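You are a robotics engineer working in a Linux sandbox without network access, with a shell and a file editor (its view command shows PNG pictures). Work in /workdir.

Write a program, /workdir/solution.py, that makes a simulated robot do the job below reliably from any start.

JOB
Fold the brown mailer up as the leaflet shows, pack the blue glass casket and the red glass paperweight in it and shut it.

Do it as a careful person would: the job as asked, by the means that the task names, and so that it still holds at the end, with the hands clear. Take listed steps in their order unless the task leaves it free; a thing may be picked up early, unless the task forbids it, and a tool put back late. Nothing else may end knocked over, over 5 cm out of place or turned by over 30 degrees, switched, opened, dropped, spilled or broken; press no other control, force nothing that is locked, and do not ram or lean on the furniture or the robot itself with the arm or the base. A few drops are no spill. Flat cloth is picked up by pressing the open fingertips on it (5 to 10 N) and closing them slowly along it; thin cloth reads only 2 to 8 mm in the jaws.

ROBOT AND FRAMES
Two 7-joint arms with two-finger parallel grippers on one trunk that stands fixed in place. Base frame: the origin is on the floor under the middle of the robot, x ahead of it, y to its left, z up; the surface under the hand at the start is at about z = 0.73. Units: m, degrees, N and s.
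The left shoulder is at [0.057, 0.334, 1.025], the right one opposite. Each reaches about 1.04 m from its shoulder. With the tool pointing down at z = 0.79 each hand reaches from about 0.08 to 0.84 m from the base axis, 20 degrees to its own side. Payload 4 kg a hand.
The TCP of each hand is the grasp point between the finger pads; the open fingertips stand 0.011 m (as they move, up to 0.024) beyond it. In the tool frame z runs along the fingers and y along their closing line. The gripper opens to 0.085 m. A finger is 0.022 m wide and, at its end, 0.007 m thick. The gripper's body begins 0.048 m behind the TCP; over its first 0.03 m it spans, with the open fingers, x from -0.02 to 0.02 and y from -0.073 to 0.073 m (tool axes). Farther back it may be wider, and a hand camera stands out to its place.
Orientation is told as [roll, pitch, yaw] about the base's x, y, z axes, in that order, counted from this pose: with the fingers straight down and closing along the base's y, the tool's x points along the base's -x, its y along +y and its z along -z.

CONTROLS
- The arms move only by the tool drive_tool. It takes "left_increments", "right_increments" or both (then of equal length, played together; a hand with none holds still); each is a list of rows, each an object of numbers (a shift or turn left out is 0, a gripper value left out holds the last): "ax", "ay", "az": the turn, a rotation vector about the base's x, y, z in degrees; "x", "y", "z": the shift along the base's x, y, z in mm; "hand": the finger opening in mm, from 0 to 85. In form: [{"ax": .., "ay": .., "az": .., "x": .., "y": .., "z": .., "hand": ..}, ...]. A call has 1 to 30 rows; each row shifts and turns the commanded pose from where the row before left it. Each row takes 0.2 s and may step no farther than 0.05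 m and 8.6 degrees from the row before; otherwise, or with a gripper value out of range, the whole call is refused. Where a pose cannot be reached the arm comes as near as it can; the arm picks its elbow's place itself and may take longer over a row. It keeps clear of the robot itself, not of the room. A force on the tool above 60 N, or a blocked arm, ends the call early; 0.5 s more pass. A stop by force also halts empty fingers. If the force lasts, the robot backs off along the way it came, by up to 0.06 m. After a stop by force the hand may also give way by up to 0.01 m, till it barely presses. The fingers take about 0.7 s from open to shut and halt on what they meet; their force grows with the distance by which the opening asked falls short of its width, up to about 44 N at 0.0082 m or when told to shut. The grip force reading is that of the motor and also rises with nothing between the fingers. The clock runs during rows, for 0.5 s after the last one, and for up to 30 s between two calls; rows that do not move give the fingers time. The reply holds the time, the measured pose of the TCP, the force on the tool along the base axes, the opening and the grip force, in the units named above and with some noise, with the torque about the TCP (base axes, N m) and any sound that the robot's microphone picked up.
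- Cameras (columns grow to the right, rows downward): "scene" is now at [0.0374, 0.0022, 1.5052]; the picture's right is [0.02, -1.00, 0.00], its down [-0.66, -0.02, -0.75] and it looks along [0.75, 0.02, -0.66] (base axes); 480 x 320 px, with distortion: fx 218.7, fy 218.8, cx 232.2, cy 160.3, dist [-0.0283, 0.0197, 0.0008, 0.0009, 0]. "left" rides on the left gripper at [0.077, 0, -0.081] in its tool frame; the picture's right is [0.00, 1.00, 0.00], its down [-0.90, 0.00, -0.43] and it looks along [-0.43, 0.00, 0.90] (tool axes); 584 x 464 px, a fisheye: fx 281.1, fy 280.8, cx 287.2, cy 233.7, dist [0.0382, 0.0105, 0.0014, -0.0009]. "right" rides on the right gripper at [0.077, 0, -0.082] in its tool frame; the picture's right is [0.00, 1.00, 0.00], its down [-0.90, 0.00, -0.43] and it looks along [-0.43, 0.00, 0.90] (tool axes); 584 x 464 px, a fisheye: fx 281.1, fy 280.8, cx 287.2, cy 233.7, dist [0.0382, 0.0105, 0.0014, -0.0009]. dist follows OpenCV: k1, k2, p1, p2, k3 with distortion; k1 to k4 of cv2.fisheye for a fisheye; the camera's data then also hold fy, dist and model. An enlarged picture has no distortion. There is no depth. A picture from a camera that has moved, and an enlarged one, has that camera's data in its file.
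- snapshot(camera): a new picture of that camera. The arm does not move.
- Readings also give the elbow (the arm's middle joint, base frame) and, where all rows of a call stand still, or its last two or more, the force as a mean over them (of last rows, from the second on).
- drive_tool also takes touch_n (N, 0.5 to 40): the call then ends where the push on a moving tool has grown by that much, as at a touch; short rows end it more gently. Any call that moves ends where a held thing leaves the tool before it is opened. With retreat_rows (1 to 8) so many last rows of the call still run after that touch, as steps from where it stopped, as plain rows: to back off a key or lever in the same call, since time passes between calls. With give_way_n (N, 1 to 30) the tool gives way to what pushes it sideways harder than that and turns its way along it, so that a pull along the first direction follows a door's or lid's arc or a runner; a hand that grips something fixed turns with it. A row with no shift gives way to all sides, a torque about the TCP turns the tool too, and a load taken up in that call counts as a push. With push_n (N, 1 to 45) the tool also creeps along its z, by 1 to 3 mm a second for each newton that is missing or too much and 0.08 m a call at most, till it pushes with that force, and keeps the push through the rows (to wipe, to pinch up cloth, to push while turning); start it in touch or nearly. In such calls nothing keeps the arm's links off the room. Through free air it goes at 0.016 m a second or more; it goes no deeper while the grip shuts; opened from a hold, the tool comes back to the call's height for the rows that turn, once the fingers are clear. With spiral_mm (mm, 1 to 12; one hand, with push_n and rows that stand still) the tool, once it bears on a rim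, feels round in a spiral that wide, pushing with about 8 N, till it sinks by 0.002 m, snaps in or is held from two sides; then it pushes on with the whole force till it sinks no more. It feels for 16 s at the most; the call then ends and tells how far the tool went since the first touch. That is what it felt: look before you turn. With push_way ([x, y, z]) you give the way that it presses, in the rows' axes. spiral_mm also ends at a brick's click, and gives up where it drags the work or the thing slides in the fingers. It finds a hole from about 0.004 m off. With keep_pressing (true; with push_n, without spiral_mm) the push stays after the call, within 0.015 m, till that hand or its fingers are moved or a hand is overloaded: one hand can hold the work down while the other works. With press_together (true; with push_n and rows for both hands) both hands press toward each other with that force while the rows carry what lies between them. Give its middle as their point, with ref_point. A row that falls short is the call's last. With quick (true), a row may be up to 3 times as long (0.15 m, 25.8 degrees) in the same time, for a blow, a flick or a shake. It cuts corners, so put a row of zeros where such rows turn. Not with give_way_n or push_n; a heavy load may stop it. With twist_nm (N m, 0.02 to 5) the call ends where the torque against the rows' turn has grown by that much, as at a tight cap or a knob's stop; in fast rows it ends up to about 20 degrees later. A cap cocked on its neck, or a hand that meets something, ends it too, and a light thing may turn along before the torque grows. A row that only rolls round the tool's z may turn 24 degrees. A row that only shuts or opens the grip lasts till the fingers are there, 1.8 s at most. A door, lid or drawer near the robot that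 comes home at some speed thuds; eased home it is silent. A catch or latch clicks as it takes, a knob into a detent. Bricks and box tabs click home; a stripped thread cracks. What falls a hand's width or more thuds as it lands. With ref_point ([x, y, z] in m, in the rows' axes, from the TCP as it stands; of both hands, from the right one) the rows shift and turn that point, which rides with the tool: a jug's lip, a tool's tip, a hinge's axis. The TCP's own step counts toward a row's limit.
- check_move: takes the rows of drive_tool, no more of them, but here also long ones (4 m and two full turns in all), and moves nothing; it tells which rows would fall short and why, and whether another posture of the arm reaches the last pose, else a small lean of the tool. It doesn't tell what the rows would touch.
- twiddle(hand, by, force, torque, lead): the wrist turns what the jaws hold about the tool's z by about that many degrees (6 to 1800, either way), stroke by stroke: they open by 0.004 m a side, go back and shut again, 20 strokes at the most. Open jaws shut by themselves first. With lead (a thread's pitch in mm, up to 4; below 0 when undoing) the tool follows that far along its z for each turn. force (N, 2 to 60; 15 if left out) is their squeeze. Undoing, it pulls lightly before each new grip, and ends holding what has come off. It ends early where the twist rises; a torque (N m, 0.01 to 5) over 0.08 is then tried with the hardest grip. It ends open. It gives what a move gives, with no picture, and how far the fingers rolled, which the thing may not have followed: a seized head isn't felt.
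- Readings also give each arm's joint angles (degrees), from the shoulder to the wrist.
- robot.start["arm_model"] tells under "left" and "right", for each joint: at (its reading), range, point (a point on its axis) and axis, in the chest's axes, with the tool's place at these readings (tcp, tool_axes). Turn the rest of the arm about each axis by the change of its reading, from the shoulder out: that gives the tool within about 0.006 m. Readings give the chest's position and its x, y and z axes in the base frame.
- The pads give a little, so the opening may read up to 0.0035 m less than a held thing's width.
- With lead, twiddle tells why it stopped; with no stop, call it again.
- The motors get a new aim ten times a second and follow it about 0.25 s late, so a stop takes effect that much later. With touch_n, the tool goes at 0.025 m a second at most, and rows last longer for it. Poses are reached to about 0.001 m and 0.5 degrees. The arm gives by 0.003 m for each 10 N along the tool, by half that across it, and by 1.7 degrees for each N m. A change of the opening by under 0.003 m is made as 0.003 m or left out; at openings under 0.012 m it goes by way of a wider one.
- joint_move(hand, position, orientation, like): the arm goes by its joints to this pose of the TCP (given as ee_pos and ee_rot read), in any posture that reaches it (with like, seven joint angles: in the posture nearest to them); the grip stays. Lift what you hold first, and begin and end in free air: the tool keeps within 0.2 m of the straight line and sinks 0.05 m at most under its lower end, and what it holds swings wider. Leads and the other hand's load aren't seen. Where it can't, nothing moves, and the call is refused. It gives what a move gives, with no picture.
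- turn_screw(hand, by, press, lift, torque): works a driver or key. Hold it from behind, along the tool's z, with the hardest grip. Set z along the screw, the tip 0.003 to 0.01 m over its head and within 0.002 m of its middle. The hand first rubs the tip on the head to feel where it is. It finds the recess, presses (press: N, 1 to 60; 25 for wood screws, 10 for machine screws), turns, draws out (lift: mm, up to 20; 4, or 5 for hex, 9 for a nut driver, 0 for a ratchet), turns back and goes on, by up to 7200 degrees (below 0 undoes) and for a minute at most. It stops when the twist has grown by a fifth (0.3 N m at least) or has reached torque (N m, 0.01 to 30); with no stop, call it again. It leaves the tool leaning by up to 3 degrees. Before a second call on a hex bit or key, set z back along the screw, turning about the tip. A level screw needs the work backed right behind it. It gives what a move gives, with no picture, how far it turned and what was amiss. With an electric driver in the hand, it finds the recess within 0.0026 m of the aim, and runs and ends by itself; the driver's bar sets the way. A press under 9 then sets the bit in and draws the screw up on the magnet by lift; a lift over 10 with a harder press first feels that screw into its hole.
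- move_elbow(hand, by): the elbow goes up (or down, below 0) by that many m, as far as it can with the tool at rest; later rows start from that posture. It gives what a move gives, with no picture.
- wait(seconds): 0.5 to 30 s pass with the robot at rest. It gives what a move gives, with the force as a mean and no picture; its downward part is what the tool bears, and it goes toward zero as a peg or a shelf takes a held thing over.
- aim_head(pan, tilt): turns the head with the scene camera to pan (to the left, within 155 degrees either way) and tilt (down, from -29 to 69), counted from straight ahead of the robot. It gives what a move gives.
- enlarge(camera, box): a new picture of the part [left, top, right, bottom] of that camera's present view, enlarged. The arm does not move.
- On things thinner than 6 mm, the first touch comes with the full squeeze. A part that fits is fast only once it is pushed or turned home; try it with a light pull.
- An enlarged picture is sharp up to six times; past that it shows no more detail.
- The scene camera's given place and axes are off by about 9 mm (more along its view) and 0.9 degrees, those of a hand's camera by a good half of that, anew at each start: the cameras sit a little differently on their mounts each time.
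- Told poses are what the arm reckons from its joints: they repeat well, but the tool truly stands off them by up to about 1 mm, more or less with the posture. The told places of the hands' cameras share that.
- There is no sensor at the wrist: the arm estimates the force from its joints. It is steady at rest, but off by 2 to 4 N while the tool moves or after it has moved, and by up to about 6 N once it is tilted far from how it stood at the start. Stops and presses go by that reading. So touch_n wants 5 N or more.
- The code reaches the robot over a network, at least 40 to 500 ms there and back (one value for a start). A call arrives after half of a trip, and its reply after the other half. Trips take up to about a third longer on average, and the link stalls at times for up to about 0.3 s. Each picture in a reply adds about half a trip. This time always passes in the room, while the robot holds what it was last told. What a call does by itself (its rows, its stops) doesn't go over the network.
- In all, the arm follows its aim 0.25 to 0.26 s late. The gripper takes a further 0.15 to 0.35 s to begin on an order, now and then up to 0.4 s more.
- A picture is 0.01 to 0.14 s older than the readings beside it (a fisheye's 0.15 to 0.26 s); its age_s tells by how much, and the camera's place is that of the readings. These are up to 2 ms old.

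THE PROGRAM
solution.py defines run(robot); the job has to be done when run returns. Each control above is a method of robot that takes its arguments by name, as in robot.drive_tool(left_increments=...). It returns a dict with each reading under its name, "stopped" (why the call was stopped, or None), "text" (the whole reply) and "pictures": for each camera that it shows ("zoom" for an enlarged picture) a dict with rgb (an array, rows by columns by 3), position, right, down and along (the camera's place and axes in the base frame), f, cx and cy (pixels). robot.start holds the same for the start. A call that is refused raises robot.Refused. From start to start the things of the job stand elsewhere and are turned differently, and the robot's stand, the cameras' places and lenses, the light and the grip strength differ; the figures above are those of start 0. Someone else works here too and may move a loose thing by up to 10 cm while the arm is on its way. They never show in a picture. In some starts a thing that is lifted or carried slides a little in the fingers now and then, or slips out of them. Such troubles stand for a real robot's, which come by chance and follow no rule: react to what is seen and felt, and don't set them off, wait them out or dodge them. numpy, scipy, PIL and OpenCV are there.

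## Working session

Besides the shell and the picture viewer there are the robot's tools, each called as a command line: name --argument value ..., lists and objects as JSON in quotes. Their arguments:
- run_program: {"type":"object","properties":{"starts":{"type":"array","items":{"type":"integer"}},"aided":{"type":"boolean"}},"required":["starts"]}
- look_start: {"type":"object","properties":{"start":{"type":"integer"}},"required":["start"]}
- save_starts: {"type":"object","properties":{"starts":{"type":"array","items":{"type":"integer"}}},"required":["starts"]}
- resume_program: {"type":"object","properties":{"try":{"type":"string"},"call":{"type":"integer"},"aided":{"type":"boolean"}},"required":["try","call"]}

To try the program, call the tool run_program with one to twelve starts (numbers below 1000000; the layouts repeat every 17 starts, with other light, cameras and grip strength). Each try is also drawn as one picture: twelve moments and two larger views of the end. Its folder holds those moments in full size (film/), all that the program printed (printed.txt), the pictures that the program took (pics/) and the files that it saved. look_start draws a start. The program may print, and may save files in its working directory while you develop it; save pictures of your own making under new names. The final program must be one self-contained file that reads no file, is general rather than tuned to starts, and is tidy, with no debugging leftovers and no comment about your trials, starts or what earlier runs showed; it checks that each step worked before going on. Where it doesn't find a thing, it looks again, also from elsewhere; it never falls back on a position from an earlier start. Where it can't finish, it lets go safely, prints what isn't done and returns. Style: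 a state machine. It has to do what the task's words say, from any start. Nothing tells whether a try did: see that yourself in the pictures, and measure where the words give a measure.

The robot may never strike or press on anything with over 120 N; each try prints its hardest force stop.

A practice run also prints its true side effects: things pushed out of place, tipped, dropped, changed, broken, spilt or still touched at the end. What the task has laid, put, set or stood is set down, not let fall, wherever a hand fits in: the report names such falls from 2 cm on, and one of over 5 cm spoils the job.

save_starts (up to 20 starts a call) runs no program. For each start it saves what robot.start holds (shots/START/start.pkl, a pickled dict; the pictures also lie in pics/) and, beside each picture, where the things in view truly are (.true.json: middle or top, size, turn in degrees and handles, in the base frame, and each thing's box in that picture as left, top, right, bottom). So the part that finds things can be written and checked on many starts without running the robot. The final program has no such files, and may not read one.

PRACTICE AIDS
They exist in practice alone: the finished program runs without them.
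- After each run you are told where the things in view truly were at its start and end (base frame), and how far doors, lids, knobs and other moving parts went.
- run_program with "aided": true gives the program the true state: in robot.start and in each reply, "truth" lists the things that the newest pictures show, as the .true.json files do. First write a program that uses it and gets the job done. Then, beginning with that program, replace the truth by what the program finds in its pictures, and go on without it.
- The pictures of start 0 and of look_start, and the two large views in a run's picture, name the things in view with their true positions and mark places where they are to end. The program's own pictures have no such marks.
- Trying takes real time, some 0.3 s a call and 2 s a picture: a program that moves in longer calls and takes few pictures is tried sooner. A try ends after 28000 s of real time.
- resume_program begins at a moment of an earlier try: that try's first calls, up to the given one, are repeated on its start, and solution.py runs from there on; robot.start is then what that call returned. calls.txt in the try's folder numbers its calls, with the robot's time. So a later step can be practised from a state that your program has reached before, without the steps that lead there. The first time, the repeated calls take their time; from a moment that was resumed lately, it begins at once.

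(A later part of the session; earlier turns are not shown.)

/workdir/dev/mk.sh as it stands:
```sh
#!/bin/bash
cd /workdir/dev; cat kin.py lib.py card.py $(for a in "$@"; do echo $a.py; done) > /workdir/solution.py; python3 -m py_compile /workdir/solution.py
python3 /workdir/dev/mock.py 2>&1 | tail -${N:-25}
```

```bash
    "raise the back wall": State(Job.raise_back, Job.check_back_up),
    "raise the front wall": State(Job.raise_front, Job.check_front_up),
    "set the back wall": State(Job.set_back, Job.check_back_set),
    "flatten the wing": State(Job.flatten_wing, Job.check_wing_flat),
    "set the front wall": State(Job.set_front, Job.check_front_set),
    "fold the left ears": State(Job.fold_ears, Job.check_ears, (LEFT,)),
    "fold the right ears": State(Job.fold_ears, Job.check_ears, (RIGHT,)),
    "square the walls": State(Job.square_walls, Job.check_walls),
    "lift the right side": State(Job.lift_side, Job.check_side_up, (RIGHT,)),
    "crease the right side": State(Job.crease_top, Job.check_crease, (RIGHT,)),
    "roll the right side in": State(Job.roll_in, Job.check_side_home, (RIGHT,)),
    "lift the left side": State(Job.lift_side, Job.check_side_up, (LEFT,)),
    "crease the left side": State(Job.crease_top, Job.check_crease, (LEFT,)),
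    "roll the left side in": State(Job.roll_in, Job.check_side_home, (LEFT,)),
    "draw the box near": State(Job.draw_near, Job.check_near),
    "pack the casket": State(Job.pack, Job.check_packed, (CASKET,), 7),
    "pack the paperweight": State(Job.pack, Job.check_packed, (PAPERWEIGHT,), 7),
    "fold the tuck": State(Job.fold_tuck, Job.check_tuck),
    "fold the right wing": State(Job.fold_wing, Job.check_wing_in, (RIGHT,)),
    "fold the left wing": State(Job.fold_wing, Job.check_wing_in, (LEFT,)),
    "shut the lid": State(Job.shut_lid, Job.check_shut),
}


def attempt(job, name, action):
    """Do a state's step or its check. Gives the setback, if there was one, once the hands are withdrawn."""
    try:
        action(job, *STATES[name].subject)
    except Setback as setback:
        print(f"{name}: {setback}")
        job.withdraw()
        return setback
    return None


def run(robot):
    job, names, entered = Job(robot), list(STATES), Counter()
    following = dict(zip(names, names[1:]))
    name = names[0]
    while name and entered[name] < STATES[name].tries:
        job.repeats = entered[name]
        entered[name] += 1
        attempt(job, name, STATES[name].step)
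        setback = attempt(job, name, STATES[name].check)
        name = (setback.back_to or name) if setback else following.get(name)
    job.withdraw()
    print("Not done: " + ", ".join(names[names.index(name):]) if name else "The mailer is folded, packed and shut.")
P
python3 - <<'P'
s=open('/workdir/src/d_eyes.py').read()
s=s.replace('''Thing = namedtuple("Thing", "name width length height")
CASKET = Thing("blue glass casket", 54, 86, 24)
PAPERWEIGHT = Thing("red glass paperweight", 53, 60, 21)''','''# berth: where along the box the thing is to lie; tilt: how far it is tipped as it is set down there
Thing = namedtuple("Thing", "name width length height berth tilt")
CASKET = Thing("blue glass casket", 54, 86, 24, -38, 15)
PAPERWEIGHT = Thing("red glass paperweight", 53, 60, 21, 35, 13)''')
s=s.replace('''        self.room = cv2.distanceTransform(1 - taken, cv2.DIST_L2, 5) * plan.cell
''','''        self.room = cv2.distanceTransform(1 - taken, cv2.DIST_L2, 5) * plan.cell
        self.goal = self.best_place()
''')
s=s.replace('''    def way(self, start, goal):
        """Places from start to goal, turning about the blank's middle and swerving round other things."""
        middle = np.array([0, 60, 0])''','''    def suits(self, place, slack=15):
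        return self.unfitness(place) < self.unfitness(self.goal) + slack

    def packing_place(self):
        """A place for the folded box, toward the middle of the robot as far as there is room."""
        place = np.array([max(475, self.edge + 85), 130, -90])
        while self.crowding(place, PANELS["base"].rim, 110) > 0 and place[1] < self.goal[1]:
            place[1] += 10
        return place

    def way(self, start):
        """Places from start to the goal, turning about the blank's middle and swerving round other things."""
        middle, goal = np.array([0, 60, 0]), self.goal''')
open('/workdir/src/d_eyes.py','w').write(s)
s=open('/workdir/src/e_poses.py').read()
s=s.replace('''def behind_ear(side''','''def ear(side, end):
    return f"{WALL[end]} ear{SUFFIX[side]}"


def behind_ear(side''').replace('''    name = f"{WALL[end]} ear{SUFFIX[side]}"
''','''    name = ear(side, end)
''')
open('/workdir/src/e_poses.py','w').write(s)
s=open('/workdir/src/a_base.py').read()
s=s.replace("    ear = [(85","    lug = [(85").replace('"back", 85, ear)','"back", 85, lug)').replace("for u, v in ear]","for u, v in lug]")
open('/workdir/src/a_base.py','w').write(s)

# dev hooks
s=open('/workdir/src/z_dev.py').read()
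s=s.replace("('approach', '<listcomp>')","('approach', '<listcomp>', 'inspect', 'view_from_left_hand', 'step_aside', 'side_bends')")
s=s.replace("""def settle(self, views):
    _dump(self, views, _caller()); before = self.rig.frame.place
    try: _settle(self, views)""","""def settle(self, views, free=()):
    _dump(self, views, _caller(), free=free); before = self.rig.frame.place
    try: _settle(self, views, free)""")
s=s.replace("if n not in A or abs(v - A[n]) > 2.5))","if n in free or n in A and abs(v - A[n]) > 6))")
s=s.replace("""        if control == 'move_elbow' and not _q[1:]: _q.append(1); say(r['text'][:400])\n""","")
s=s.replace("if 'heard' in l or 'out of reach' in l or","if 'heard' in l or 'out of reach' in l and control != 'move_elbow' or")
a=s.index("_ft = fit_thing"); 
s=s[:a]+'''_ft = fit_thing; _seen = []
def fit_thing(view, thing, near):
    r = _ft(view, thing, near); t = TRUTH.get(thing.name)
    if not any(view is v for v in _seen): _seen[:] = _seen[-2:] + [view]; _dump(JOB[0].eyes, [view], 'thing', thing=tuple(thing), near=near)
    say('THING', NPIC[0], thing.name[:4], '%.2f' % r[0], r[1], *([] if t is None else ['err', r[1] - np.r_[t['centre'][:2], t.get('foot_top_z', [0, 0])[1]] * 1000, round((r[2] - t['yaw'] - (90 if thing is PAPERWEIGHT else 0) + 90) % 180 - 90), 'tilt', t.get('tilt')])); return r
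JOB, CALLS, MODEL = [], [0], [None]
class _Stop(Exception): pass
_attempt = attempt
def attempt(job, name, action):
    JOB[:] = [job]; r = job.rig
    if action is STATES[name].step:
        L = job.layout
        pickle.dump(dict(state=name, mounts=job.eyes.mounts, angles=job.eyes.angles, place=r.frame.place, asked=r.asked, holder=job.holder, braced=r.braced, clicks=r.clicks, layout=L and dict(edge=L.edge, goal=L.goal, room=L.room.astype(np.float16)), wide=job.eyes.wide and job.eyes.wide.raw, model=MODEL[0], calls=CALLS[0], aim=r.aim), open('state_%03d.pkl' % CALLS[0], 'wb'))
        say('STATE', name, 'call', CALLS[0], 'try', job.repeats + 1, *(['goal', L.goal, 'edge', L.edge] if 'blank' in name else []))
        if name == STOP_AT: raise _Stop
    def logged(job, *a):
        try: action(job, *a)
        except Setback as e:
            say('FAIL', name, action.__name__, repr(e)[:200])
            if HALT: raise _Stop
            raise
    return _attempt(job, name, logged)
_call2 = Rig.call
def call2(self, control, **a):
    CALLS[0] += 1; return _call2(self, control, **a)
Rig.call = call2
_run = run
def run(robot):
    if RESUME:
        S = pickle.load(open(RESUME, 'rb')); CALLS[0] = S['calls']; MODEL[0] = S['model']; robot.start.update({k: v for k, v in S['model'].items() if k not in robot.start})
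        _init = Job.__init__
        def init(self, robot):
            _init(self, robot); self.eyes.mounts.update(S['mounts']); self.eyes.angles = S['angles']; self.rig.frame = Frame(*S['place']); self.rig.asked = S['asked']; self.holder = S['holder']
            self.rig.braced = S.get('braced', {}); self.rig.clicks = S.get('clicks', 0); self.rig.aim = S.get('aim', self.rig.aim)
            if 'left_ee_pos' not in robot.start: self.rig.wait(.5)
            self.eyes.wide = View('scene', S['wide'], self.eyes.mounts)
            L = self.layout = Layout.__new__(Layout); L.edge = S['layout']['edge']; L.room = S['layout']['room'].astype(np.float32); L.plan = TableMap(self.eyes.wide, 5); L.goal = L.best_place()
        Job.__init__ = init
        for n in list(STATES):
            if n == (FIRST or S['state']): break
            del STATES[n]
    else: MODEL[0] = {k: robot.start[k] for k in ('arm_model', 'chest axes', 'chest position')}
    try: _run(robot)
    except _Stop: print('stopped')
    except Exception:
        import traceback; say(traceback.format_exc()); print('crash')
'''
open('/workdir/src/z_dev.py','w').write(s)
open('/workdir/src/mk.sh','w').write('''#!/bin/bash
# mk.sh [final] ; env RESUME=state pkl, FIRST=state name, STOP=state name, HALT=1 (stop at first setback), EXTRA=file
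cd /workdir/src; cat [a-f]_*.py > /workdir/solution.py
if [ "$1" != final ]; then
echo -e "\\nSTOP_AT='$STOP'; RESUME='$RESUME'; FIRST='$FIRST'; HALT='$HALT'" >> /workdir/solution.py; cat z_dev.py $EXTRA >> /workdir/solution.py
fi
python3 -m py_compile /workdir/solution.py && echo built
''')
s=open('/workdir/src/mock.py').read()
s=s.replace("if 'pick_up' in st and s.st[h+'_gripper_width']<.05: s.st[h+'_gripper_width']=.054","if 'pack' in st and s.st[h+'_gripper_width']<.05: s.st[h+'_gripper_width']=.054\n            if 'raise_back' in st and s.st[h+'_gripper_width']<.002: s.st[h+'_gripper_width']=.003")
a=s.index("    Eyes.hand_view=");b=s.index("    if os.environ.get('EXTRA')")
s=s[:a]+'''    Eyes.hand_view=Eyes.close_up=Eyes.overview=pic; Eyes.settle=lambda s,v,f=():None
    Eyes.measure=lambda s,v,spans:s.angles
    F=Frame(*(np.array(m['centre'][:2])*1000),m['yaw']) if place is None else Frame(*place)
    G['find_blank']=lambda v:F; G['fit_mailer']=lambda *a,**k:Fit(F,{},999,1); View.edges=lambda *a:(np.zeros(99),0,0,0)
    def T(th): return r.T.get(th.name) or dict(centre=[.6,-.2,.75],yaw=0)
    G['spot_thing']=lambda v,th:np.array(T(th)['centre'][:2])*1000
    def ft(v,th,near):
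        if any(f.name=='check_packed' for f in traceback.extract_stack()): return 1,near,-90
        return 1,np.r_[np.array(T(th)['centre'][:2])*1000,740+th.height],T(th)['yaw']+(90 if th is PAPERWEIGHT else 0)
    G['fit_thing']=ft; G['meeting']=lambda e,p:(p[0],0)
    if place is not None: Layout.suits=lambda *a:True; Layout.packing_place=lambda s:np.array([max(475,place[0]+15),130,-90]); Layout.__init__=lambda *a:None
'''+s[b:]
open('/workdir/src/mock.py','w').write(s)
P
cd /workdir; S=5,0,1,16 python3 src/mock.py 2>&1 | cut -c1-200 | tail -50
```

```text
start 5
  UNREACH left [403. 323. 936.] [-14.   5. -16. 127.   3.  33. 175.] grab_wall:1102 approach:1068
  UNREACH left [419. 320. 899.] [-34.  17. -37. 124.   9.  33. 172.] release_wall:1109 step_aside:1062
The mailer is folded, packed and shut.
  ok 370 calls 137 pics 862 s
start 0
  UNREACH left [490. 358. 864.] [-60.  70. -17. 111. -67.  73. 171.] flatten_wing:1274
  UNREACH left [459. 401. 944.] [ -18.    8.  -11.  125. -170.  -26.  176.] roll_in:1412
  UNREACH left [403. 381. 939.] [-27.   5. -16. 126.  -2.  35. 177.] grab_wall:1102 approach:1068
  UNREACH left [417. 356. 895.] [-43.  17. -41. 126.  12.  29. 175.] release_wall:1109 step_aside:1062
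The mailer is folded, packed and shut.
  ok 374 calls 140 pics 868 s
start 1
  UNREACH left [636. 335. 878.] [-23.  94. -27.   4. -35. 115.  15.] fold_wing:1558 approach:1068
  UNREACH left [636. 312. 872.] [-25.  89. -32.  17. -28. 115.  20.] fold_wing:1559
The mailer is folded, packed and shut.
  ok 379 calls 140 pics 865 s
start 16
lay the blank square: the blank does not yet lie square within reach
  UNREACH left [621. 335. 878.] [-28.  87. -32.  22. -27. 115.  22.] fold_wing:1558 approach:1068
The mailer is folded, packed and shut.
  ok 386 calls 144 pics 889 s
```

```bash
cd /workdir; ls; ls src; wc -l src/*.py; cat src/mk.sh
```

```text
__pycache__
dev
pics
runs
shots
solution.py
src
start0
tmp
a_base.py
b_view.py
c_rig.py
d_eyes.py
e_poses.py
f_job.py
geo.py
mk.sh
mock.py
scan.py
z_dev.py
  170 src/a_base.py
  157 src/b_view.py
  280 src/c_rig.py
  275 src/d_eyes.py
  142 src/e_poses.py
  626 src/f_job.py
   17 src/geo.py
   60 src/mock.py
   38 src/scan.py
  103 src/z_dev.py
 1868 total
#!/bin/bash
# mk.sh [final] ; env RESUME=state pkl, FIRST=state name, STOP=state name, HALT=1 (stop at first setback), EXTRA=file
cd /workdir/src; cat [a-f]_*.py > /workdir/solution.py
if [ "$1" != final ]; then
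echo -e "\nSTOP_AT='$STOP'; RESUME='$RESUME'; FIRST='$FIRST'; HALT='$HALT'" >> /workdir/solution.py; cat z_dev.py $EXTRA >> /workdir/solution.py
fi
python3 -m py_compile /workdir/solution.py && echo built
```

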